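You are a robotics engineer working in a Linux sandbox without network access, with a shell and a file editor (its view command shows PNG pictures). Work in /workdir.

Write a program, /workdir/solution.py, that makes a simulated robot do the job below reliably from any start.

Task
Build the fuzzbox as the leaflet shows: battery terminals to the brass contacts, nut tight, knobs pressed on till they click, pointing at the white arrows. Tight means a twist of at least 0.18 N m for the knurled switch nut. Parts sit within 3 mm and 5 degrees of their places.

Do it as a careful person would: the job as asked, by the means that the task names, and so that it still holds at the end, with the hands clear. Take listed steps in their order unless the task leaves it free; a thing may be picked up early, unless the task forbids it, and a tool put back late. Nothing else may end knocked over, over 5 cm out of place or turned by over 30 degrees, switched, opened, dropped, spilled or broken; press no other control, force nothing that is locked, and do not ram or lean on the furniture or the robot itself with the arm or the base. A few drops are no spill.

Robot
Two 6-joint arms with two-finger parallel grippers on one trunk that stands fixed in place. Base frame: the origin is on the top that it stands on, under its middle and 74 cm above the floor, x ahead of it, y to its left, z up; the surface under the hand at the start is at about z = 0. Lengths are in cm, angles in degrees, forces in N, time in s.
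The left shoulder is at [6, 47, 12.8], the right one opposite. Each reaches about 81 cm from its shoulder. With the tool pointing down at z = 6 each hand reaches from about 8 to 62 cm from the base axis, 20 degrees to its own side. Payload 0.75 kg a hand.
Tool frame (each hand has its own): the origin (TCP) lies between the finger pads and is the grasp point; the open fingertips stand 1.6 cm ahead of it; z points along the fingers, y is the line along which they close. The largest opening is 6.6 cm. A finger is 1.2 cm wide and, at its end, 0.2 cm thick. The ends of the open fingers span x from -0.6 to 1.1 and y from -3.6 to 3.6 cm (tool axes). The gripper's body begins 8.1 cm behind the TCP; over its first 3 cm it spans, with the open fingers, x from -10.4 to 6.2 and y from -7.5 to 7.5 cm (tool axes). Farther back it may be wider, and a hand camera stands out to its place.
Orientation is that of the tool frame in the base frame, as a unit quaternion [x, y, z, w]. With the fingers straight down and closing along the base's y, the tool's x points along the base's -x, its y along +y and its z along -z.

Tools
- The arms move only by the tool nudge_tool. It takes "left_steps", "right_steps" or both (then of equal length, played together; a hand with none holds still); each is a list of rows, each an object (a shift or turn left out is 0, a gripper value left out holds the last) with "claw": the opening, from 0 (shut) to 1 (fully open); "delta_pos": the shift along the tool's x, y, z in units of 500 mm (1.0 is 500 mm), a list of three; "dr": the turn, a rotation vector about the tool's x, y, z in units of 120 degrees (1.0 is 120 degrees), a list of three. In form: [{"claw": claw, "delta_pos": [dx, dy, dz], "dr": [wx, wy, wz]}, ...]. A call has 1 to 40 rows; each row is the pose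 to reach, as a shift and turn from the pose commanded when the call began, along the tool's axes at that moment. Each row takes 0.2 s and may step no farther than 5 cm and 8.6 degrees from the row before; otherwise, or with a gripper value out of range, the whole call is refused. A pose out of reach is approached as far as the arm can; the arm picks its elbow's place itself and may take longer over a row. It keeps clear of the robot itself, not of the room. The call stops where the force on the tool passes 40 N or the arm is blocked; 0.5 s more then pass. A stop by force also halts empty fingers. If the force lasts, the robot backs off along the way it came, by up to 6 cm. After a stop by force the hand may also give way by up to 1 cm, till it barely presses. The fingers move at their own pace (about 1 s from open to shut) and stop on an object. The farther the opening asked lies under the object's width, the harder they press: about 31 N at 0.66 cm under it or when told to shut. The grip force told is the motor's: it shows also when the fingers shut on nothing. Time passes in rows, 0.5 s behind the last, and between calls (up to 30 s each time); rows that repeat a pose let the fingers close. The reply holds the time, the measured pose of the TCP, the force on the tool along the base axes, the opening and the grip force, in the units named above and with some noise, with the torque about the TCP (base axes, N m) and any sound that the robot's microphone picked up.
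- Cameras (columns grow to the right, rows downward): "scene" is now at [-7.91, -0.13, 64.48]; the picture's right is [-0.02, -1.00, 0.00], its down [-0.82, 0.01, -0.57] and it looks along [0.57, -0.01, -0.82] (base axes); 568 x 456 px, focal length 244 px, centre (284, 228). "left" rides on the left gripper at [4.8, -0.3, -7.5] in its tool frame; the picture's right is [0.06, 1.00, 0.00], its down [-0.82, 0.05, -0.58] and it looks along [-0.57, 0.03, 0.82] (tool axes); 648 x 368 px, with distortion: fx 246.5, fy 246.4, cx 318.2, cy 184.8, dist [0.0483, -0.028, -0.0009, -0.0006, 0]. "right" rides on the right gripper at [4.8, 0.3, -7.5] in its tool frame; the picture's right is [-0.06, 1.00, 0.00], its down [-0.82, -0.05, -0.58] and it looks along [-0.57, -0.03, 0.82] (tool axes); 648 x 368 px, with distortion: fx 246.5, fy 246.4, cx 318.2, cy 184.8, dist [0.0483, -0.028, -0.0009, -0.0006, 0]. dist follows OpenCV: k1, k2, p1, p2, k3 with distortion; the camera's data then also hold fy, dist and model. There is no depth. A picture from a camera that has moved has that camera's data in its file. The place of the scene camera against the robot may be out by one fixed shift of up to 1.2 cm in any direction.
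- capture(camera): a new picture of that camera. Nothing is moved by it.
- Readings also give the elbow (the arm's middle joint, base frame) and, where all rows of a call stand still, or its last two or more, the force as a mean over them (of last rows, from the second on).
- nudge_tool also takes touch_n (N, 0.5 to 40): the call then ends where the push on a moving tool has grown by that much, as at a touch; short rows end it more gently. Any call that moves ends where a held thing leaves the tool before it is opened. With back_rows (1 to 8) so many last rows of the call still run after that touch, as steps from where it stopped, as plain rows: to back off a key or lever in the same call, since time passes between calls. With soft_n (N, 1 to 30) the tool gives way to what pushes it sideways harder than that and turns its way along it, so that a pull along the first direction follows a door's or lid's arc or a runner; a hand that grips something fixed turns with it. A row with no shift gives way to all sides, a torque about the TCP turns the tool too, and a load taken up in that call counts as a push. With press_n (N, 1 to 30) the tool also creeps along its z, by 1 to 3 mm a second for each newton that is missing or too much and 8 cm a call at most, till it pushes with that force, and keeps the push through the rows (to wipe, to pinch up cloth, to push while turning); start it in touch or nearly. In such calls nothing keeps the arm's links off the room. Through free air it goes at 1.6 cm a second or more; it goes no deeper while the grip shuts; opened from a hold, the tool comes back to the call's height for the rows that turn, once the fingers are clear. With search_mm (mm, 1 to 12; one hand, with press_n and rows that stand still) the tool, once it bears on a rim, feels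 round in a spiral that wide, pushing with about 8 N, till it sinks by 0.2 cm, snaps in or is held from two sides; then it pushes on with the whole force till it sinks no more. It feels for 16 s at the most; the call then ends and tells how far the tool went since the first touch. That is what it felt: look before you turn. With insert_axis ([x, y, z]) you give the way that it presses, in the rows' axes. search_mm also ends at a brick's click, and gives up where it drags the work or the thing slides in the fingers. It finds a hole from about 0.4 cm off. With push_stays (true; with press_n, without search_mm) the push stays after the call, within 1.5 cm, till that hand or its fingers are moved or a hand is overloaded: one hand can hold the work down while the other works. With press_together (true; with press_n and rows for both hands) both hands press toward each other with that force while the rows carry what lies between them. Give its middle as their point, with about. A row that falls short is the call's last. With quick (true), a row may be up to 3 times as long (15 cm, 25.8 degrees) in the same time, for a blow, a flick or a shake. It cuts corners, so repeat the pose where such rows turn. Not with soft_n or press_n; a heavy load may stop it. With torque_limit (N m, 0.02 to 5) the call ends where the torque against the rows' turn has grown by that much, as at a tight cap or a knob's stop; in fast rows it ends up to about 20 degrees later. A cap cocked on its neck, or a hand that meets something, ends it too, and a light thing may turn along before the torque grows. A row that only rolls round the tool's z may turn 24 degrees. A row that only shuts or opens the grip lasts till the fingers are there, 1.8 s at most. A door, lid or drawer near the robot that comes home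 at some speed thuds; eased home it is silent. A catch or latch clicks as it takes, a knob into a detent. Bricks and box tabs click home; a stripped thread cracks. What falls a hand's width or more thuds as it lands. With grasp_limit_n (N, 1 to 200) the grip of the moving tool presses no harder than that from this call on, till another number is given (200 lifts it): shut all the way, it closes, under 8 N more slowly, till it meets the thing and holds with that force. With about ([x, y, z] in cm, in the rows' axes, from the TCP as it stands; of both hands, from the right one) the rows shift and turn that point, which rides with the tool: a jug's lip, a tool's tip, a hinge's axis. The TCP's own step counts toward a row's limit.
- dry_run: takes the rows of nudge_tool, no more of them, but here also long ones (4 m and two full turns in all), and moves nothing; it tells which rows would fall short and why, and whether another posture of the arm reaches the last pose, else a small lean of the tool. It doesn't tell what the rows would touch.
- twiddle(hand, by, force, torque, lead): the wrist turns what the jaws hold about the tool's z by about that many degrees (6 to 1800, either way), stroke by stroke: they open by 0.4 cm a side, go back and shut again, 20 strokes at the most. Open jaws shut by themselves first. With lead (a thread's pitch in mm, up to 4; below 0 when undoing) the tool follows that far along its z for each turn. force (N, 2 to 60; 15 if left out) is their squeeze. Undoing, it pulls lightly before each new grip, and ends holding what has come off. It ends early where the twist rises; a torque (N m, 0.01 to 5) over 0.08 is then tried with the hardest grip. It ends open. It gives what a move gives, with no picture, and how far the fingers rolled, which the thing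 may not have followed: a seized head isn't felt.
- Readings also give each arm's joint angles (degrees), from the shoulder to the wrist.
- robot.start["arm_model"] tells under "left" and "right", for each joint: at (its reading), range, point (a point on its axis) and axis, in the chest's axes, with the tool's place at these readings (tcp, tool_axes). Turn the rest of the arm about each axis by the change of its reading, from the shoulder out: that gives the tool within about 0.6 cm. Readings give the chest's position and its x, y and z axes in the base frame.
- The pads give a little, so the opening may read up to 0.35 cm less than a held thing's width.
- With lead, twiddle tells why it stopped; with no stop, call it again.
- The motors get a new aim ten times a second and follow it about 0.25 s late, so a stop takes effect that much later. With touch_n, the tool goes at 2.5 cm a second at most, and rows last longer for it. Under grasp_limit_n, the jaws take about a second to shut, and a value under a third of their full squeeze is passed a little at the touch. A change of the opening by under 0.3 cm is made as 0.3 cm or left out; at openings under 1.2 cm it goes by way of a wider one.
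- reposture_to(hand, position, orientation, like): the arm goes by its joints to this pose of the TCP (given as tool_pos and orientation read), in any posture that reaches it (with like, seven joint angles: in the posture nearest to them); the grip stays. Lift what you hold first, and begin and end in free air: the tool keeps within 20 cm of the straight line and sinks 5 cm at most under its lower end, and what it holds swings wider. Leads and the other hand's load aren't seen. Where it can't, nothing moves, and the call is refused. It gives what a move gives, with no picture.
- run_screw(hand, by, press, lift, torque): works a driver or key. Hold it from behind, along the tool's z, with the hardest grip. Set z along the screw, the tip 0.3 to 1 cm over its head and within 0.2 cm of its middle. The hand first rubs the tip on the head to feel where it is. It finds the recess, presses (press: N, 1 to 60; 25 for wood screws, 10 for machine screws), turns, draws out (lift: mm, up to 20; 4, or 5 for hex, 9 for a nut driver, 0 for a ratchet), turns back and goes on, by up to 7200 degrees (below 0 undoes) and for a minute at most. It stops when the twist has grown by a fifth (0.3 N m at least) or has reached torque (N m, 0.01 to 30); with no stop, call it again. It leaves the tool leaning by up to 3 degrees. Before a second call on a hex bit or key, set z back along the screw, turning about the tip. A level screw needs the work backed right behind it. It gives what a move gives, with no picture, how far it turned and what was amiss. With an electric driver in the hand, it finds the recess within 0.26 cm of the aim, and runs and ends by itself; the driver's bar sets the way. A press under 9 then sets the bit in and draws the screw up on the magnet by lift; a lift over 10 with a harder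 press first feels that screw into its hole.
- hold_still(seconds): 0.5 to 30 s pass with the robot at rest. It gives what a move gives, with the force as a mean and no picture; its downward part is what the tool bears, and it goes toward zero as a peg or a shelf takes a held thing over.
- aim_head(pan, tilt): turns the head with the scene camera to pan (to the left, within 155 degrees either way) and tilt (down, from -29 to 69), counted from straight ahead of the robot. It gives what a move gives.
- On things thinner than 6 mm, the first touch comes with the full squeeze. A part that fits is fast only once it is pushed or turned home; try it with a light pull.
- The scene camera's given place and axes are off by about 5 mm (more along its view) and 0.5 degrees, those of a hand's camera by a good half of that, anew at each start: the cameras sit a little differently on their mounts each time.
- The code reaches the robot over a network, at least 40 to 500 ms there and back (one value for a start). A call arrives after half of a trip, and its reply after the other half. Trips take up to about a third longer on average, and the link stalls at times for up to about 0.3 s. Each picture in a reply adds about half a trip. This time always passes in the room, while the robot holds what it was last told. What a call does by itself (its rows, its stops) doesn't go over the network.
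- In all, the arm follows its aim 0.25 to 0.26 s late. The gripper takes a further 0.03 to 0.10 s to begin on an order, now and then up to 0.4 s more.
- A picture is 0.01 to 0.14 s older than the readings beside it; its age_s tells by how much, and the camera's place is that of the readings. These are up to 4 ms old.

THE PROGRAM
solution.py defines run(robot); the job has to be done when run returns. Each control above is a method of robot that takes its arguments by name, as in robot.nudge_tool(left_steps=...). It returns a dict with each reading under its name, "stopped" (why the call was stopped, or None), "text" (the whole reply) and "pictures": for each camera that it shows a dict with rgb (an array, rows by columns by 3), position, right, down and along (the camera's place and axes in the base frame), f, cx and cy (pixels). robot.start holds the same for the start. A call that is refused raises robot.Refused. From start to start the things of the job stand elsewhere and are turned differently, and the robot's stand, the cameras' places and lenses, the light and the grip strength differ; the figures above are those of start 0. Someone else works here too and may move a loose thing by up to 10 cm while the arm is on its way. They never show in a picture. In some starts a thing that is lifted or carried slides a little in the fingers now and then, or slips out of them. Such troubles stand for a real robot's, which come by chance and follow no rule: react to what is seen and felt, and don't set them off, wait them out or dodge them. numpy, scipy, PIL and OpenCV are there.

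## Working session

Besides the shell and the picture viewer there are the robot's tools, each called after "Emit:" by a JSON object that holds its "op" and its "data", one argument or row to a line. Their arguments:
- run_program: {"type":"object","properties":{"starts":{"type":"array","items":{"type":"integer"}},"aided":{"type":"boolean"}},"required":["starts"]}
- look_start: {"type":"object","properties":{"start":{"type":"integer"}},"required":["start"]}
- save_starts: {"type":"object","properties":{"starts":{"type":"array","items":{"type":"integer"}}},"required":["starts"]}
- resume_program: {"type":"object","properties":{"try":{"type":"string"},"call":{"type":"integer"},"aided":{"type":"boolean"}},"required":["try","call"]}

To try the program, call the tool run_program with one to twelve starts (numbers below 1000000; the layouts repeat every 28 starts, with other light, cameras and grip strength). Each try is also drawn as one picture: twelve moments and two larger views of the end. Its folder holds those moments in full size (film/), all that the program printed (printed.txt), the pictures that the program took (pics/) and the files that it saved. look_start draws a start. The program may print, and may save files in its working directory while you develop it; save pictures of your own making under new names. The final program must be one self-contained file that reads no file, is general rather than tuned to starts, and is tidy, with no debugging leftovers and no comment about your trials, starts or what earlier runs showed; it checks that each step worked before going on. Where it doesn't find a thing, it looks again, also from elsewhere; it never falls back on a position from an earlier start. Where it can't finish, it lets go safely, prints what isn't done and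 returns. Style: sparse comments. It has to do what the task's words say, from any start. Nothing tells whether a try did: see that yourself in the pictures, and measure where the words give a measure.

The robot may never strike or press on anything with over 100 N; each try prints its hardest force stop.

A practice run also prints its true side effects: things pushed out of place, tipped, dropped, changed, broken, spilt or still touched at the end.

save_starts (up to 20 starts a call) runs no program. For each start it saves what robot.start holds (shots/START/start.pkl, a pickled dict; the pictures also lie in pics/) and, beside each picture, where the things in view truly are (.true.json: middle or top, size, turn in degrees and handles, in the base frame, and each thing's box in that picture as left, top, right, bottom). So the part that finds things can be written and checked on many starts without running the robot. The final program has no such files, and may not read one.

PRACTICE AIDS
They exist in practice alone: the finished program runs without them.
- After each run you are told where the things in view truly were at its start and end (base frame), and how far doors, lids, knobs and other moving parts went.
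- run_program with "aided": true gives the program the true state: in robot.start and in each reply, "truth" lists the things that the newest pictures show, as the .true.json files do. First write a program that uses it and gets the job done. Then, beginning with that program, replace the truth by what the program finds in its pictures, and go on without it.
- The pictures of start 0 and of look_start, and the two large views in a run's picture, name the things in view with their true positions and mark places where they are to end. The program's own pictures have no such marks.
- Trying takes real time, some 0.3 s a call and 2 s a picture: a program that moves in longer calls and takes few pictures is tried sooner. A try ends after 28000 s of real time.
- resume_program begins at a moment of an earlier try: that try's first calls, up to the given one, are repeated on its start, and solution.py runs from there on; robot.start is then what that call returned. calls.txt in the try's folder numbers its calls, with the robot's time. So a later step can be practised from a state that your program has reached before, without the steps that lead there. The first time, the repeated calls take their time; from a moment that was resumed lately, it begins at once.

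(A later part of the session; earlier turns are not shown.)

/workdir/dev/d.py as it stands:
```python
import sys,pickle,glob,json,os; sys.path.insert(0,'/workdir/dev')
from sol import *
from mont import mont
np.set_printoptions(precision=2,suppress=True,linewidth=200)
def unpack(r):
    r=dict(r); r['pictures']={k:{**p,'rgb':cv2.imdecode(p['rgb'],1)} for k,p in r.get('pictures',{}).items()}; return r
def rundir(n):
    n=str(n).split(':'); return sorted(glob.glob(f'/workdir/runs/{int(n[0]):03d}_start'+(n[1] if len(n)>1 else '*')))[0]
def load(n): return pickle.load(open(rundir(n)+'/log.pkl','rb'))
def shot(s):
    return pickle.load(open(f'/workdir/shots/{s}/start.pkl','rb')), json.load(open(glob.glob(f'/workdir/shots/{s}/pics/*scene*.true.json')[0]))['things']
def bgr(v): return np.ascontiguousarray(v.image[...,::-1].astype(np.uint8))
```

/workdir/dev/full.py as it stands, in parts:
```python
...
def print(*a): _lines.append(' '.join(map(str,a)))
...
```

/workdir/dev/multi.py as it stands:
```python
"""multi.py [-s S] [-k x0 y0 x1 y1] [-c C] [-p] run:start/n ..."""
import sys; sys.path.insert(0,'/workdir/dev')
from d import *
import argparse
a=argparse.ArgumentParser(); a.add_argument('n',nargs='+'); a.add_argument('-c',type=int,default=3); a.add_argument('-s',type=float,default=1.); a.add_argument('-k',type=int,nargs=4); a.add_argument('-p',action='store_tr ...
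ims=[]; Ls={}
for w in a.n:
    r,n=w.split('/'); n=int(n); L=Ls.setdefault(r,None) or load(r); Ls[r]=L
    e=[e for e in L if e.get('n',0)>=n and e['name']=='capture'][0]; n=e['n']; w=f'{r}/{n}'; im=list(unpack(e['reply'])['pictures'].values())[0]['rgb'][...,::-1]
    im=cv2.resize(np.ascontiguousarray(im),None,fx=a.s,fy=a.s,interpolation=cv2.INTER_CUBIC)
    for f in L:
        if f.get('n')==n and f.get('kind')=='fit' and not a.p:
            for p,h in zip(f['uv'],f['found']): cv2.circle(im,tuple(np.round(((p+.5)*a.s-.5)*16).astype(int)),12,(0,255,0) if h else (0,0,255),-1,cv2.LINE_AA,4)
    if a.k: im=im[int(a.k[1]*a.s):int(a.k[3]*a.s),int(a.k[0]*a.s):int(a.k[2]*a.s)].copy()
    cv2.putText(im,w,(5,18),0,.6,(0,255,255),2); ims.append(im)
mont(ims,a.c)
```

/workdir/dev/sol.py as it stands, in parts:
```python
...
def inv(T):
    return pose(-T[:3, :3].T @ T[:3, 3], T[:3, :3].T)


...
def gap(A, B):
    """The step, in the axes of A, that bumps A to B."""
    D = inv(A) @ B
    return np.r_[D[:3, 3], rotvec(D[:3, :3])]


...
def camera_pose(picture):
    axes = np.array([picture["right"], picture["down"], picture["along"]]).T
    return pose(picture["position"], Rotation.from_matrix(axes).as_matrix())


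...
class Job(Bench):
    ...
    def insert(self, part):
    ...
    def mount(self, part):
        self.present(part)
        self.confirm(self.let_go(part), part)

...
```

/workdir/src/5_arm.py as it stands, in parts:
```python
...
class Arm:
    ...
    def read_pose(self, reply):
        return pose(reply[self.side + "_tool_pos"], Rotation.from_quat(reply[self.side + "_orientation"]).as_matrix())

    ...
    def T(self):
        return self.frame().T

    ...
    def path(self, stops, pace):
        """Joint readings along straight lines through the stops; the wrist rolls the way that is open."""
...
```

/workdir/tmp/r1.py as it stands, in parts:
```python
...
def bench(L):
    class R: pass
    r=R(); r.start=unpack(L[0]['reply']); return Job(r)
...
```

View /workdir/tmp/a.png

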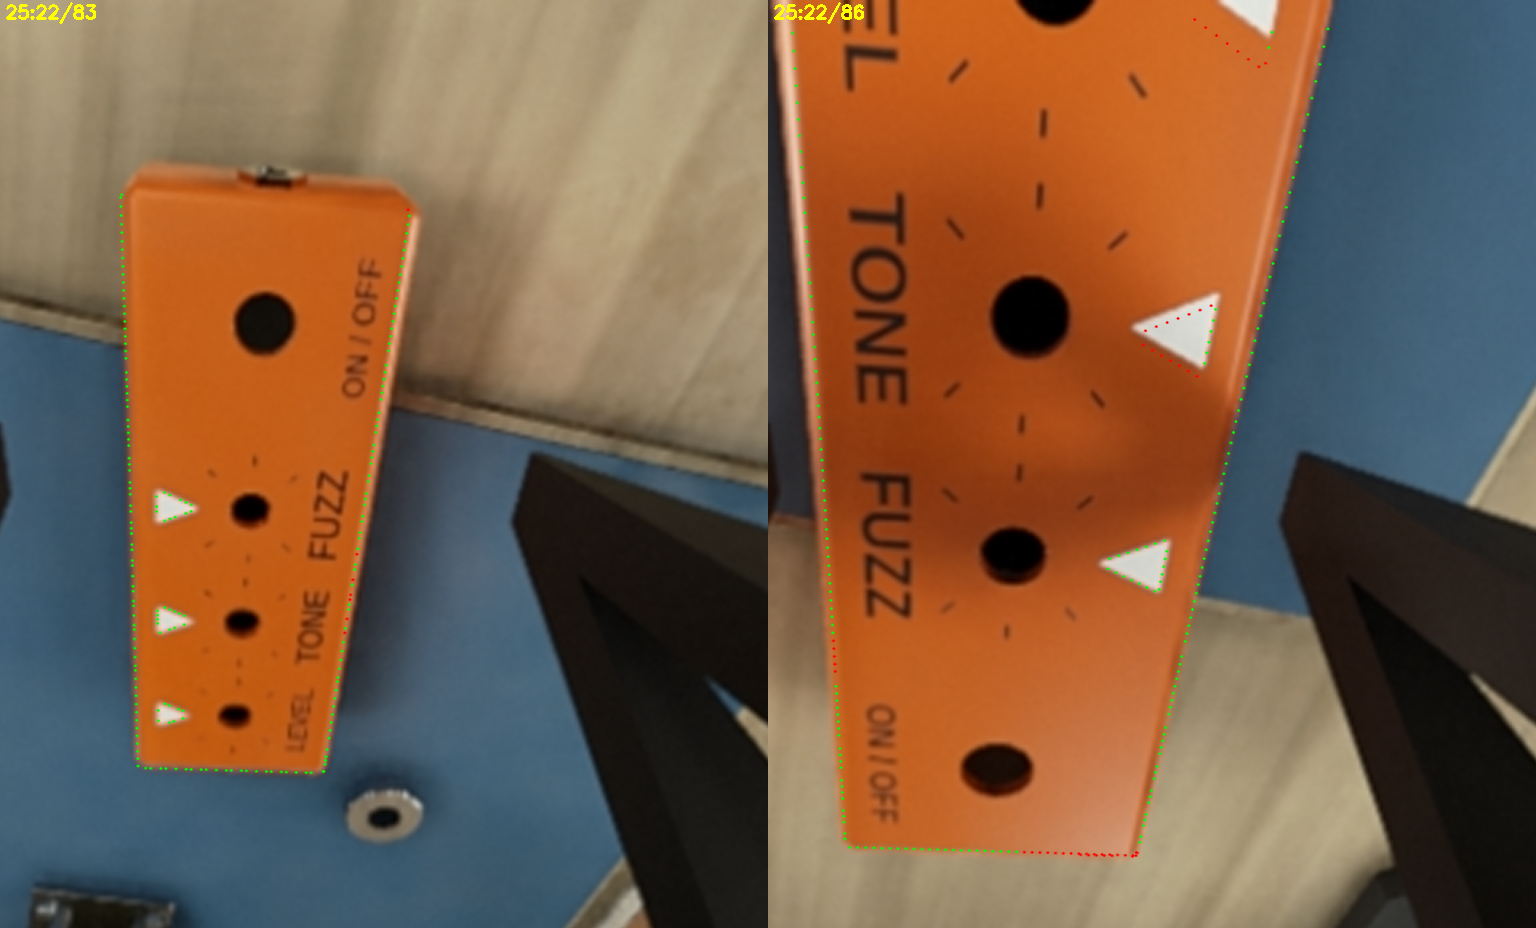

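```bash
cd /workdir; grep -h "LOWER cover\|MISS cover" runs/02[45]_start*/dev.txt | paste - - | cut -c1-150; grep -n "LOWER cover\|MISS cover\|CHECKPOINT cov" -A1 runs/025_start19/dev.txt | cut -c1-200; sed -n 228,262p runs/025_start19/dev.txt | cut -c1-200; python3 dev/multi.py -c 2 -s 1.3 25:19/100 25:19/115 25:19/196 25:19/201
```

```text
LOWER cover False off [-0.08  0.07  0.31 -0.02  1.74 -0.26]	LOWER cover True off [ 0.09  0.03 -0.04 -0.08 -0.07  0.19]
MISS cover [ 0.18  0.03 -0.12 -0.78 -0.3  -0.19]	LOWER cover True off [ 0.1  -0.04 -0.08  0.14 -0.08  0.17]
MISS cover [ 0.11 -0.06 -0.07 -0.69 -0.13  0.05]	LOWER cover True off [-0.05  0.03  0.03 -0.1  -0.05  0.04]
MISS cover [-0.07  0.02  0.04 -0.53  0.04 -0.08]	LOWER cover True off [-0.12  0.04  0.09 -0.16 -0.14  0.08]
MISS cover [-0.15  0.03  0.09 -0.41 -0.12 -0.04]	LOWER cover True off [-0.    0.04  0.04  0.07 -0.08  0.14]
MISS cover [-0.05  0.03  0.12 -0.51 -0.17  0.08]	LOWER cover True off [-0.03 -0.    0.1   0.34 -0.22 -0.24]
MISS cover [-0.02 -0.04  0.1  -0.38 -0.08 -0.36]	LOWER cover True off [-0.04  0.02 -0.02 -0.15  0.07 -0.01]
MISS cover [-0.03  0.01 -0.04 -0.44  0.26 -0.02]	LOWER cover True off [-0.01 -0.03 -0.02  0.11 -0.23  0.03]
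MISS cover [-0.05 -0.03  0.05 -0.15 -0.26 -0.03]	LOWER cover True off [-0.07 -0.03  0.06 -0.07 -0.32  0.19]
MISS cover [-0.09 -0.04  0.07 -0.54 -0.32  0.07]	LOWER cover True off [ 0.04 -0.03 -0.03 -0.41  0.11  0.08]
MISS cover [ 0.05 -0.04  0.   -0.74  0.25  0.08]	LOWER cover True off [-0.18  0.05  0.1  -0.05 -0.32 -0.1 ]
MISS cover [-0.21  0.02  0.12 -0.36 -0.32 -0.28]	LOWER cover True off [ 0.01  0.03 -0.04 -0.22 -0.1   0.3 ]
MISS cover [-0.06  0.01  0.04 -0.48 -0.15  0.26]	LOWER cover True off [-0.   -0.03 -0.01 -0.02 -0.07 -0.06]
MISS cover [ 0.09 -0.   -0.1  -0.45 -0.13 -0.49]	LOWER cover True off [ 0.16  0.03 -0.18 -0.16 -0.29 -0.03]
MISS cover [ 0.09 -0.03 -0.22 -0.52 -0.15  0.39]	LOWER cover True off [-0.02 -0.01  0.04 -0.02 -0.1  -0.03]
MISS cover [-0.04 -0.02  0.09 -0.27  0.02 -0.22]	LOWER cover True off [-0.08 -0.    0.05 -0.15 -0.35 -0.03]
MISS cover [-0.11 -0.01  0.13 -0.47 -0.31 -0.09]	LOWER cover False off [ 0.16  0.13  0.32  0.03 -0.14  0.2 ]
LOWER cover False off [ 0.19  0.15  0.32 -0.07 -0.14  0.16]	LOWER cover False off [ 0.15  0.13  0.33 -0.09  0.11  0.16]
LOWER cover False off [ 0.13  0.1   0.3  -0.37 -1.29  0.2 ]	LOWER cover True off [ 0.13  0.03 -0.07 -0.22 -0.37 -0.13]
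MISS cover [ 0.05  0.02  0.03 -0.48 -0.38 -0.18]	LOWER cover True off [ 0.03 -0.03 -0.03 -0.02  0.01  0.27]
MISS cover [-0.   -0.07  0.01 -0.49 -0.03  0.26]	LOWER cover True off [ 0.06 -0.05 -0.07 -0.    0.03  0.19]
MISS cover [-0.01 -0.07  0.02 -0.54  0.02  0.11]	LOWER cover True off [-0.19 -0.    0.13 -0.07 -0.08  0.18]
MISS cover [-0.21  0.    0.19 -0.12 -0.13  0.21]	LOWER cover True off [ 0.05 -0.02 -0.05  0.22  0.07  0.08]
MISS cover [-0.02 -0.05  0.   -0.39 -0.04 -0.04]	LOWER cover True off [ 0.    0.05 -0.06 -0.15  0.32  0.05]
MISS cover [ 0.01  0.04 -0.03 -0.53  0.38  0.03]	LOWER cover True off [ 0.11  0.04 -0.04  0.05 -0.28  0.04]
MISS cover [ 0.05  0.03  0.01 -0.21 -0.27  0.1 ]	
146:LOWER cover False off [ 0.16  0.13  0.32  0.03 -0.14  0.2 ]
147-[116] t=225.7 L  [27.54  3.46  7.93] y-91 err [ 0.   -0.09 -0.27] [ 0.3  0.  -0.1] f [-1.1 -0.5 -5.2] w 5.73 off [ 0.24  0.13  2.73 -0.01  0.14  0.06]  
--
167:LOWER cover False off [ 0.19  0.15  0.32 -0.07 -0.14  0.16]
168-[130] t=251.9 L  [27.56  3.43  7.91] y-91 err [-0.03  0.13 -0.37] [ 0.3  0.  -0.1] f [ 0.3 -0.8 -5. ] w 5.73 off [ 0.05  0.11  2.63 -0.1   0.19  0.04]  
--
188:LOWER cover False off [ 0.15  0.13  0.33 -0.09  0.11  0.16]
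189-[144] t=278.0 L  [27.55  3.46  7.9 ] y-91 err [ 0.09  0.13 -0.26] [ 0.2  0.2 -0.1] f [ 0.5 -0.4 -4.4] w 5.73 off [ 0.01  0.21  2.74 -0.32  0.32  0.06]  
--
235:LOWER cover False off [ 0.13  0.1   0.3  -0.37 -1.29  0.2 ]
236-[183] t=358.1 L  [27.6   3.38  7.82] y-91 err [-0.   -0.04 -0.12] [ 0.2 -0.1  0. ] f [-0.6 -0.9 -5.4] w 5.73 off [ 0.17  0.1   2.89 -0.22 -1.12  0.21]  
--
258:LOWER cover True off [ 0.13  0.03 -0.07 -0.22 -0.37 -0.13]
259-[199] L grip 6.6 -> 6.6 f [ 0.5  0.4 -0.5]  
--
264:MISS cover [ 0.05  0.02  0.03 -0.48 -0.38 -0.18]
265-  [201] left cover ok  n=218 sh=0.99 su=1.7 [ 0.04  0.04  0.04 -0.06 -0.24 -0.17]
266:CHECKPOINT cov call 201 base [27.51  3.77  1.27] -90.6
267-[202] t=393.7 L  [43.05 13.64  9.38] y-21 err [0.03 0.06 0.14] [ 0.1 -0.1  0.2] f [ 0.1 -0.5  3.1] w 6.6   
[179] t=349.9 Lt [27.37  3.5   4.99] y-91 err [ 0.11 -0.09  0.19] [ 0.4  0.1 -0.1] f [ 1.7 -2.7  8.4] w 5.73 off [ 0.07 -0.02  0.31 -0.12  0.39 -0.1 ]  
[180] t=352.8 Lt [27.76  3.5   4.98] y-91 err [-0.24 -0.12  0.2 ] [ 0.1  0.3 -0.2] f [-1.6  1.5  9.9] w 5.73 off [ 0.12  0.01  0.31 -0.29  0.07 -0.18]  
[181] t=355.8 Lt [27.24  3.5   4.97] y-91 err [ 0.21 -0.06  0.16] [ 0.2 -0.   0.1] f [1.  0.9 4.9] w 5.73 off [ 0.05 -0.04  0.27  0.04  0.22  0.06]  
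  [182] left cover ok  n=172 sh=0.88 su=0.9 [ 0.03 -0.01  0.04 -0.37 -1.6   0.08]
  hold cover pad at [-0.07  0.   -0.06] up [ 0.03 -0.01 -1.  ]
  [182] left base BAD n=28 sh=0.64 su=1.4 [ 0.12  0.06 -0.09 -0.02  0.11  0.28]
  [182] left circuit board BAD n=20 sh=0.95 su=0.5 [ 0.    0.03  0.04  0.03 -0.06  0.3 ]
LOWER cover False off [ 0.13  0.1   0.3  -0.37 -1.29  0.2 ]
[183] t=358.1 L  [27.6   3.38  7.82] y-91 err [-0.   -0.04 -0.12] [ 0.2 -0.1  0. ] f [-0.6 -0.9 -5.4] w 5.73 off [ 0.17  0.1   2.89 -0.22 -1.12  0.21]  
  [184] left cover ok  n=178 sh=0.88 su=0.1 [ 0.01 -0.   -0.   -0.02 -0.07 -0.01]
  hold cover pad at [-0.07  0.   -0.05] up [ 0.03 -0.01 -1.  ]
  [184] left base BAD n=0 sh=0.00 su=0.0 [0. 0. 0. 0. 0. 0.]
  [184] left circuit board BAD n=0 sh=0.00 su=0.0 [0. 0. 0. 0. 0. 0.]
[185] t=360.1 L  [27.49  3.44  7.97] y-91 err [-0.02 -0.03  0.16] [-0.4  0.1  0.2] f [-0.6  1.  -4.5] w 5.73 off [ 0.05 -0.03  3.31 -0.06 -0.38  0.2 ]  
[186] t=361.4 Ls [27.49  3.44  7.37] y-91 err [ 0.01 -0.01 -0.2 ] [ 0.1 -0.1  0. ] f [ 0.8 -0.7  1.3] w 5.73 off [0.01 0.01 2.35 0.1  0.09 0.02]  
[187] t=362.8 Lt [27.49  3.44  6.67] y-91 err [-0.02 -0.03 -0.07] [ 0.2 -0.   0. ] f [ 1.  -1.2  0.4] w 5.73 off [ 0.02 -0.01  1.78  0.02  0.18  0.  ]  
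[188] t=364.3 Lt [27.49  3.44  6.17] y-91 err [-0.07  0.01 -0.  ] [ 0.2 -0.  -0. ] f [ 0.1 -1.   1.5] w 5.73 off [-0.02 -0.07  1.35  0.02  0.17 -0.01]  
[189] t=365.7 Lt [27.49  3.44  5.67] y-91 err [-0.01 -0.03  0.04] [ 0.2 -0.  -0. ] f [ 1.  -1.1  0.6] w 5.73 off [ 0.02 -0.01  0.89  0.01  0.17 -0.02]  
[190] t=367.2 Lt [27.49  3.44  5.17] y-91 err [ 0.01 -0.03  0.04] [ 0.3  0.1 -0. ] f [-0.4 -0.1  1.1] w 5.73 off [ 0.01  0.01  0.39 -0.07  0.25 -0.03]  
[191] t=368.6 Lt [27.49  3.44  4.67] y-91 err [-0.01 -0.07  0.49] [ 0.   0.2 -0.2] f [-0.6 -0.3 14.4] w 5.73 off [ 0.07 -0.02  0.34 -0.16  0.01 -0.19]  
[192] t=371.6 Lt [27.49  3.44  4.96] y-91 err [-0.02 -0.1   0.19] [0.1 0.1 0.1] f [ 0.8 -4.5 11.9] w 5.73 off [ 0.09 -0.03  0.33 -0.07  0.09  0.14]  
[193] t=374.4 Lt [27.62  3.44  4.95] y-91 err [-0.12 -0.    0.2 ] [ 0.3  0.2 -0. ] f [-0.7 -0.5  9.2] w 5.73 off [-0.01 -0.    0.33 -0.23  0.26 -0.02]  
[194] t=377.3 Lt [27.36  3.44  4.95] y-91 err [ 0.13 -0.08  0.21] [ 0.2 -0.   0.1] f [ 0.8 -2.5  6.3] w 5.73 off [ 0.07 -0.    0.34  0.01  0.17  0.13]  
[195] t=380.2 Lt [27.75  3.44  4.96] y-91 err [-0.24 -0.09  0.2 ] [ 0.   0.2 -0. ] f [-6.3 10.7  1.6] w 5.73 off [ 0.09  0.01  0.34 -0.16  0.01 -0.02]  
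[196] t=383.1 Lt [27.23  3.45  4.96] y-91 err [ 0.13  0.12 -0.22] [ 0.7  0.2 -0. ] f [-0.5 -0.7 -0.2] w 5.73 off [-0.17 -0.15 -0.07 -0.23  0.74 -0.03]  
[197] t=384.6 Lt [27.49  3.44  4.25] y-91 err [-0.1   0.02  0.45] [ 0.3 -0.  -0. ] f [-2.9  1.6 15.2] w 5.73 off [-0.03 -0.1  -0.12  0.01  0.33 -0.04]  
  [198] left cover ok  n=174 sh=0.90 su=0.4 [ 0.01 -0.    0.03 -0.05 -0.53  0.08]
  hold cover pad at [-0.06  0.   -0.08] up [ 0.04 -0.01 -1.  ]
  [198] left base ok  n=40 sh=0.82 su=2.4 [ 0.11  0.05 -0.19  0.15  0.23  0.07]
  [198] left circuit board ok  n=39 sh=0.70 su=4.8 [-0.23 -0.03  0.21 -0.02 -0.13  0.01]
LOWER cover True off [ 0.13  0.03 -0.07 -0.22 -0.37 -0.13]
[199] L grip 6.6 -> 6.6 f [ 0.5  0.4 -0.5]  
[200] t=388.6 L  [27.5   3.44  8.29] y-91 err [0.1  0.   0.03] [ 0. -0. -0.] f [-0.4 -0.4 -2.9] w 6.6   
  [201] left base ok  n=34 sh=0.97 su=1.1 [ 0.02 -0.   -0.08 -0.02  0.07  0.01]
  [201] left circuit board BAD n=24 sh=0.69 su=2.2 [-0.1  -0.01  0.1   0.01  0.08  0.18]
```

View /workdir/tmp/a.png

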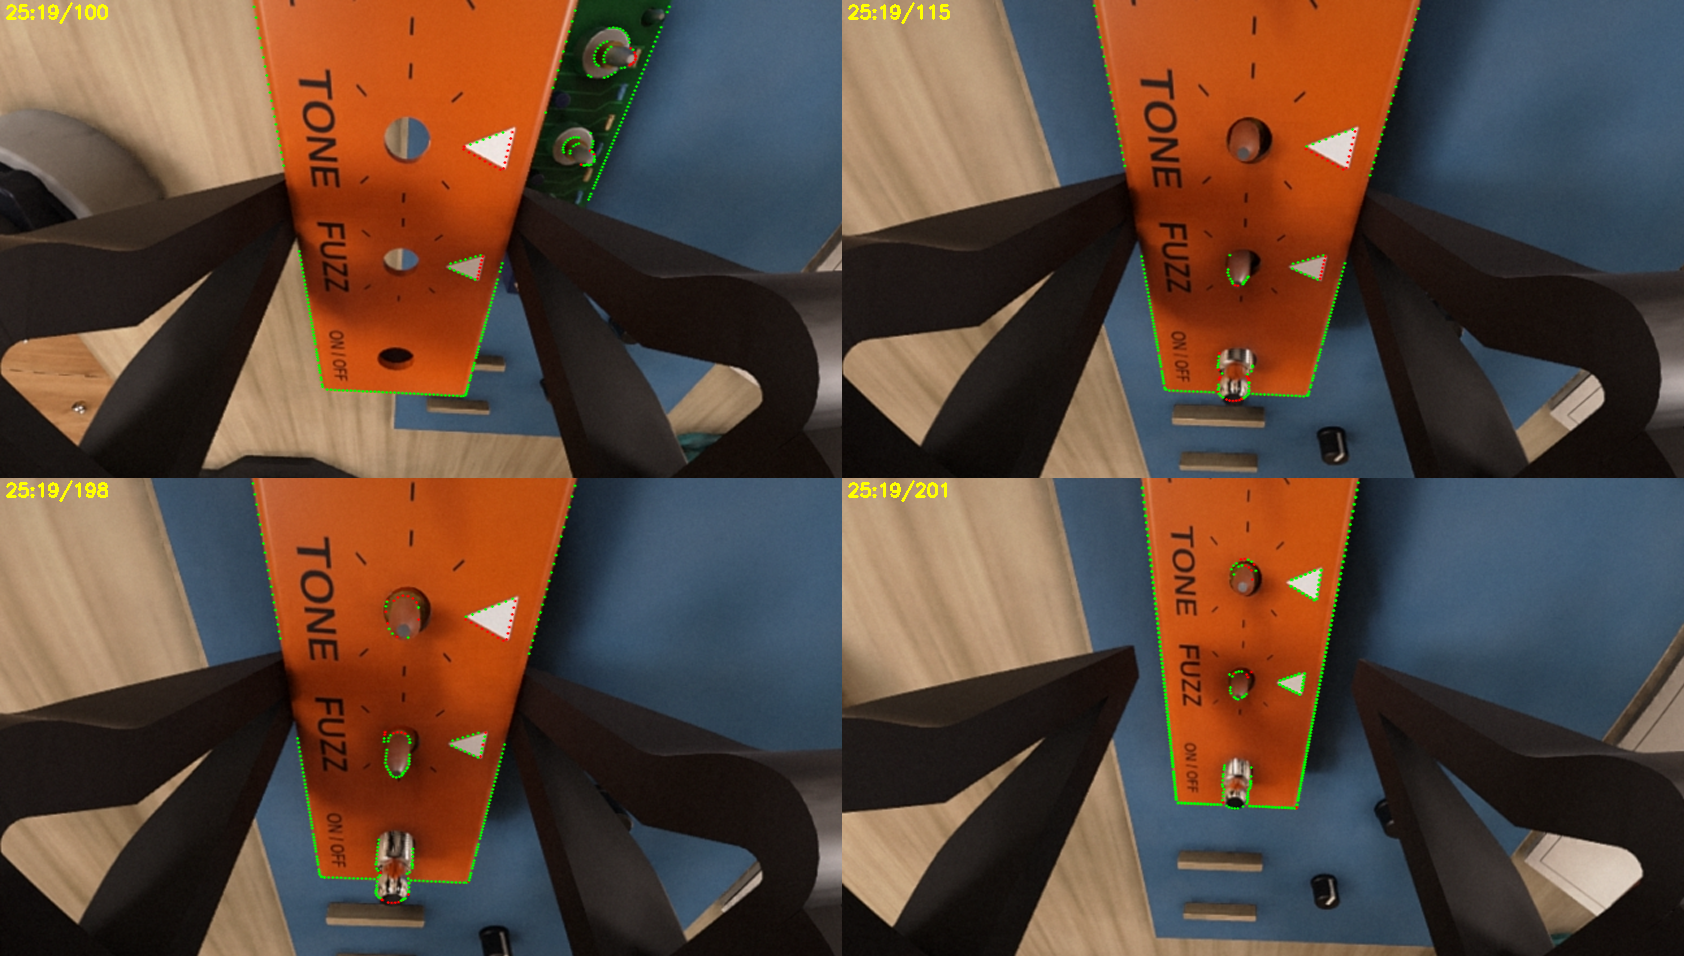

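```bash
cd /workdir; cat > tmp/q2.py <<'E'
import sys; sys.path.insert(0,'/workdir/tmp')
from r1 import *
L=load('25:19')
for e in L:
    if e['name']!='note' and 107<=e.get('n',0)<=117:
        r=e['reply']; print(e['n'],e['name'],r.get('clock'),r.get('left_tool_pos'),r.get('left_joint angles'),[p['position'] for p in r['pictures'].values()])
    if e.get('kind')=='move' and 107<=e['n']<=117: print('    aim',e['aim'],'q',e['q'],e['way'])
    if e.get('kind')=='fit' and 107<=e['n']<=117: print('    fit',e['part'],e['q'],e['hand'][:3,3],e['base'][:3,3])
E
python3 tmp/q2.py; cat dev/refit.py | head -60
```

```text
107 nudge_tool 205.8 [27.5, 3.6, 5.92] [63.0, 30.2, 0.0, 79.0, 1.6, 71.2, -29.2] []
    aim [ 62.71  29.51  79.33   1.8   70.78 -29.41] q [ 63.01  30.27  78.86   1.65  71.4  -29.19] [-1.  1.  1.  1. -1. -1.]
108 nudge_tool 207.3 [27.49, 3.65, 5.47] [63.0, 30.3, 0.0, 79.6, 1.6, 70.4, -29.2] []
    aim [ 62.71  29.87  79.73   1.8   70.04 -29.42] q [ 63.02  30.33  79.66   1.59  70.31 -29.19] [-1.  1.  1.  1. -1. -1.]
109 nudge_tool 209.0 [27.49, 3.62, 5.45] [63.0, 30.3, 0.0, 79.8, 1.8, 70.1, -29.1] []
    aim [ 62.71  30.2   80.17   1.81  69.24 -29.43] q [ 62.95  30.35  79.67   1.82  70.22 -29.18] [-1.  1.  1.  1. -1. -1.]
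110 nudge_tool 211.9 [27.47, 3.59, 5.46] [63.0, 30.3, 0.0, 79.8, 1.8, 70.0, -29.2] []
    aim [ 62.71  30.07  80.02   1.77  69.52 -29.43] q [ 63.    30.31  79.72   1.79  70.09 -29.12] [-1.  1.  1.  1. -1. -1.]
111 nudge_tool 214.8 [27.49, 3.59, 5.46] [62.9, 30.2, 0.0, 79.9, 2.0, 69.9, -29.4] []
    aim [ 62.94  30.18  79.06   1.73  69.99 -29.13] q [ 62.9   30.21  79.89   1.99  69.85 -29.45] [ 1.  1. -1.  1.  1.  1.]
112 nudge_tool 217.7 [27.47, 3.57, 5.45] [63.0, 30.3, 0.0, 79.7, 1.7, 70.0, -29.1] []
    aim [ 62.84  29.96  80.21   1.72  69.45 -29.29] q [ 63.05  30.37  79.64   1.67  70.15 -29.02] [-1.  1.  1. -1. -1. -1.]
113 nudge_tool 220.6 [27.49, 3.57, 5.45] [63.0, 30.3, 0.0, 79.7, 1.8, 70.0, -29.3] []
    aim [ 62.81  30.3   78.87   1.63  70.06 -29.26] q [ 63.    30.29  79.77   1.75  69.96 -29.27] [ 1.  1. -1. -1.  1.  1.]
114 nudge_tool 223.5 [27.47, 3.56, 5.44] [63.1, 30.3, 0.0, 79.8, 1.6, 70.0, -29.0] []
    aim [ 62.98  29.89  80.33   1.71  69.44 -29.16] q [ 63.06  30.39  79.61   1.67  70.15 -29.02] [-1.  1.  1. -1. -1. -1.]
115 capture None None None [array([27.52,  8.33, 12.92])]
    fit cover [ 62.93  30.57  79.37   1.67  70.1  -29.1 ] [27.54  3.46  5.24] [27.4   3.76  1.28]
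    fit base [ 62.93  30.57  79.37   1.67  70.1  -29.1 ] [27.54  3.46  5.24] [27.4   3.76  1.28]
    fit circuit board [ 62.93  30.57  79.37   1.67  70.1  -29.1 ] [27.54  3.46  5.24] [27.4   3.76  1.28]
116 nudge_tool 225.7 [27.62, 3.41, 7.82] [63.0, 29.3, 0.0, 76.7, 1.5, 74.2, -29.0] []
    aim [ 62.75  26.36  76.29   1.51  74.18 -29.1 ] q [ 63.01  29.39  76.55   1.55  74.36 -29.08] [-1. -1. -1. -1.  1. -1.]
117 capture None None None [array([27.68,  8.17, 15.36])]
    fit cover [ 62.88  29.52  76.28   1.54  74.38 -29.15] [27.7   3.31  7.67] [27.4   3.76  1.28]
    fit base [ 62.88  29.52  76.28   1.54  74.38 -29.15] [27.7   3.31  7.67] [27.4   3.76  1.28]
    fit circuit board [ 62.88  29.52  76.28   1.54  74.38 -29.15] [27.7   3.31  7.67] [27.4   3.76  1.28]
"""refit a part in logged captures: refit.py RUN part n..."""
from d import *
def getview(L,n):
    e=[e for e in L if e.get('n')==n and e['name']=='capture'][0]; v=View(list(unpack(e['reply'])['pictures'].values())[0])
    notes=[f for f in L if f.get('n')==n and f.get('kind')=='fit']; f=notes[-1]
    v.T=f['cam']; v.hide_fingers(f['hand'],f['opening']); return v,notes
MODELS={'nut':nut_model,'knob':knob_model,'cover':cover_model,'base':base_model,'battery':battery_model,'circuit board':board_model}
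def draw(v,fits,s=2.6,k=(230,100,420,260),label=''):
    im=cv2.resize(bgr(v),None,fx=s,fy=s,interpolation=cv2.INTER_CUBIC)
    for fit in fits:
        if hasattr(fit,'edges'):
            for p,h in zip(v.project(apply(fit.T,fit.edges.points)),fit.found): cv2.circle(im,tuple(np.round(((p+.5)*s-.5)*16).astype(int)),14,(0,255,0) if h else (0,0,255),-1,cv2.LINE_AA,4)
    im=im[int(k[1]*s):int(k[3]*s),int(k[0]*s):int(k[2]*s)].copy(); cv2.putText(im,str(label),(5,18),0,.6,(0,255,255),2); return im
```

```bash
cd /workdir; cat > tmp/q3.py <<'E'
import sys; sys.path.insert(0,'/workdir/tmp')
from r1 import *
np.set_printoptions(precision=3)
for s in (19,3,14,15,17,18,20,21):
  L=load(f'25:{s}'); j=bench(L); last=None; D={'left':[],'right':[]}
  for e in L:
    if e['name']=='note': continue
    r=e['reply']
    if e['name']=='capture':
        c=e['args']['camera']
        if c!='scene':
            arm=getattr(j,c); T=camera_pose(r['pictures'][c])@inv(arm.mount)
            D[c].append(gap(arm.read_pose(last),T))
    elif 'left_tool_pos' in r: last=r
  for c in D: print(s,c,len(D[c]),np.median(D[c],0),np.std(D[c],0))
L=load('25:19'); print(L[0]['reply']['left_tool_pos'],L[0]['reply']['left_orientation'],{k:v for k,v in L[0]['reply']['pictures']['left'].items() if k!='rgb'})
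e=[e for e in L if e['name']=='capture'][3]; print({k:v for k,v in e['reply'].items() if k!='pictures'})
E
python3 tmp/q3.py
```

```text
19 left 44 [-0.035  0.157  0.003  0.028 -0.01  -0.019] [0.057 0.059 0.026 0.052 0.064 0.044]
19 right 47 [ 0.045  0.004  0.001 -0.053 -0.034  0.019] [0.035 0.035 0.029 0.052 0.092 0.173]
3 left 29 [ 0.004  0.12   0.013 -0.048 -0.054  0.029] [0.042 0.065 0.017 0.044 0.054 0.047]
3 right 51 [ 0.057 -0.023 -0.004 -0.133 -0.106  0.034] [0.031 0.035 0.023 0.056 0.054 0.109]
14 left 29 [ 0.081 -0.099  0.03   0.075 -0.096 -0.014] [0.042 0.036 0.027 0.054 0.037 0.042]
14 right 56 [-0.021 -0.014  0.005  0.009 -0.065 -0.012] [0.041 0.044 0.021 0.055 0.045 0.133]
15 left 46 [-0.013 -0.062  0.001  0.041  0.051 -0.023] [0.046 0.045 0.028 0.07  0.086 0.054]
15 right 48 [ 0.006 -0.024  0.001  0.039  0.033 -0.08 ] [0.02  0.024 0.017 0.053 0.077 0.113]
17 left 29 [-0.079 -0.087  0.     0.041 -0.063 -0.023] [0.045 0.04  0.042 0.044 0.088 0.047]
17 right 57 [-0.022  0.033 -0.018 -0.025  0.038 -0.035] [0.029 0.04  0.016 0.039 0.046 0.16 ]
18 left 37 [ 0.125  0.022 -0.019 -0.06   0.037 -0.026] [0.061 0.049 0.032 0.048 0.071 0.045]
18 right 54 [ 0.02  -0.05  -0.015 -0.107 -0.104 -0.061] [0.047 0.029 0.02  0.063 0.07  0.144]
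20 left 31 [-0.008 -0.082  0.012 -0.027  0.054  0.044] [0.047 0.044 0.02  0.062 0.067 0.075]
20 right 50 [-0.008  0.006  0.004 -0.001  0.069  0.027] [0.038 0.027 0.026 0.063 0.094 0.126]
21 left 29 [-0.108 -0.007 -0.018 -0.013  0.059  0.027] [0.063 0.056 0.025 0.05  0.072 0.043]
21 right 64 [-0.018  0.064 -0.028  0.008 -0.106 -0.001] [0.038 0.033 0.037 0.067 0.085 0.147]
[31.47, 16.38, 25.34] [0.0, 1.0, 0.004, -0.003] {'position': array([26.79, 15.91, 32.93]), 'right': array([-0.06 ,  0.998,  0.009]), 'down': array([0.82 , 0.044, 0.571]), 'along': array([ 0.569,  0.041, -0.821]), 'f': 246.5, 'cx': 318.2, 'cy': 184.8, 'fy': 246.4, 'dist': array([ 0.048, -0.028, -0.001, -0.001,  0.   ]), 'model': 'radial', 'age_s': 0.128}
{'stopped': None, 'text': 'taken', 'taken': ''}
```

```bash
cd /workdir; cat > tmp/q3.py <<'E'
import sys; sys.path.insert(0,'/workdir/tmp')
from r1 import *
np.set_printoptions(precision=3)
for s in (19,3,14,18,21):
  L=load(f'25:{s}'); j=bench(L); last=None; D={'left':[],'right':[]}
  for e in L:
    if e['name']=='note': continue
    r=e['reply']
    if e['name']=='capture':
        c=e['args']['camera']
        if c!='scene':
            arm=getattr(j,c); D[c].append((arm.read_pose(last),camera_pose(r['pictures'][c]),last[c+'_joint angles'],e['n']))
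    elif 'left_tool_pos' in r: last=r
  for c in D:
      A=np.vstack([np.c_[T[:3,:3],np.eye(3)][:, :5] for T,C,q,n in D[c]]); y=np.concatenate([C[:3,3]-T[:3,3] for T,C,q,n in D[c]])
      x=np.linalg.lstsq(A,y,rcond=None)[0]; res=(y-A@x).reshape(-1,3)
      print(s,c,x,np.std(res,0),abs(res).max(0), getattr(j,c).mount[:3,3])
E
python3 tmp/q3.py
```

```text
19 left [ 4.759 -0.292 -7.561  0.039 -0.084] [0.015 0.018 0.025] [0.032 0.048 0.097] [ 4.725 -0.409 -7.565]
19 right [ 4.761  0.275 -7.472  0.018 -0.027] [0.019 0.021 0.026] [0.048 0.055 0.114] [ 4.725  0.265 -7.475]
3 left [ 4.76  -0.283 -7.564  0.077 -0.052] [0.021 0.015 0.018] [0.043 0.025 0.04 ] [ 4.69  -0.349 -7.576]
3 right [ 4.765  0.276 -7.466  0.037 -0.012] [0.021 0.017 0.023] [0.063 0.04  0.111] [ 4.695  0.295 -7.475]
14 left [ 4.77  -0.282 -7.562 -0.007  0.088] [0.02  0.022 0.027] [0.044 0.062 0.067] [ 4.76  -0.184 -7.593]
14 right [ 4.768  0.279 -7.467 -0.028  0.054] [0.019 0.02  0.02 ] [0.043 0.06  0.066] [ 4.78   0.32  -7.475]
18 left [ 4.756 -0.291 -7.567  0.066  0.086] [0.016 0.017 0.024] [0.041 0.04  0.07 ] [ 4.7   -0.235 -7.544]
18 right [ 4.762  0.28  -7.463  0.019  0.056] [0.021 0.02  0.02 ] [0.056 0.055 0.067] [ 4.704  0.345 -7.456]
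21 left [ 4.76  -0.286 -7.564 -0.075 -0.088] [0.016 0.018 0.023] [0.044 0.038 0.07 ] [ 4.824 -0.364 -7.535]
21 right [ 4.761  0.283 -7.46  -0.032 -0.041] [0.02  0.02  0.035] [0.046 0.074 0.227] [ 4.789  0.225 -7.444]
```

```bash
cd /workdir; sed -n 1,80p dev/ba.py; cat dev/ed.py; python3 dev/multi.py -p -c 2 -s 3.5 -k 200 0 440 240 25:19/103 25:3/86 25:14/89 25:20/97
```

```text
from dbg import *
def bundle(build,par,free,obs,iters=4,sig=.3,verbose=True,reach=(4,2.5)):
    """obs: list of dict(view,T0,cov,T,others). Updates par and obs[i]['T']."""
    for it in range(iters):
        model=build(par); pert=[build({**par,k:par[k]+1e-4}) for k in free]
        H=np.eye(len(free))/sig**2; b=np.zeros(len(free)); rms=[]
        for o in obs:
            v=o['view']; oth=o.get('others',())
            r=refine(v,model,o['T0'],o['cov'],oth,o['T'],reach); o['fit']=r
            if r.count<12 or r.share<.4: continue
            o['T']=r.T; E=r.E; eye=apply(inv(E.T),v.T[:3,3])
            pts=lambda m: np.vstack([s.outline(eye)[0] for s in m if s.edges])
            P0=pts(model); _,J=E.jacobian(r.T); G=[]
            for m in pert:
                P1=pts(m)
                G.append(((P1[E.idx]-P0[E.idx])*J[:,:3]).sum(1)/1e-4 if len(P1)==len(P0) else np.zeros(len(J)))
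            G=np.array(G).T; w=r.good*np.maximum(1-(r.res/(3 if it<iters-2 else 1.7))**2,0)**2/.5**2/4
            pr=np.linalg.inv(o['cov']); A=J.T@(J*w[:,None])+pr; B=J.T@(G*w[:,None]); g=J.T@(w*r.res)-pr@gap(o['T0'],r.T)
            H+=G.T@(G*w[:,None])-B.T@np.linalg.solve(A,B); b+=G.T@(w*r.res)-B.T@np.linalg.solve(A,g); rms.append((r.rms,r.share))
        d=np.linalg.solve(H,b)
        for k,x in zip(free,d): par[k]+=float(np.clip(x,-.2,.2))
        if verbose: print(it,len(rms),np.mean(rms,0),np.abs(d).max())
    sd=np.sqrt(np.diag(np.linalg.inv(H)))
    print(' '.join(f'{k}={par[k]:.3f}({s:.3f})' for k,s in zip(free,sd)))
def load4():
    LOG=pickle.load(open('/workdir/runs/007_start4/log.pkl','rb')); P=[e for e in LOG if e['kind']=='pic']
    M=pickle.load(open('/workdir/tmp/masks4.pkl','rb'))
    for e in P:
        e['view']=View(e['pic']); e['view'].free=M[e['side']]
    return P
A,J,S,B,V,P,M='src/5_arm.py','src/6_job.py','src/7_steps.py','src/4_belief.py','src/3_vision.py','src/3b_plan.py','src/2_models.py'
def sub(f,a,b,n=1):
    s=open(f).read(); assert s.count(a)>=1,(f,a); assert n==0 or s.count(a)==n,(f,a,s.count(a)); open(f,'w').write(s.replace(a,b))
def between(f,a,b,new):
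    s=open(f).read(); i=s.index(a); j=s.index(b,i+1) if b else len(s); open(f,'w').write(s[:i]+new+s[j:])
```

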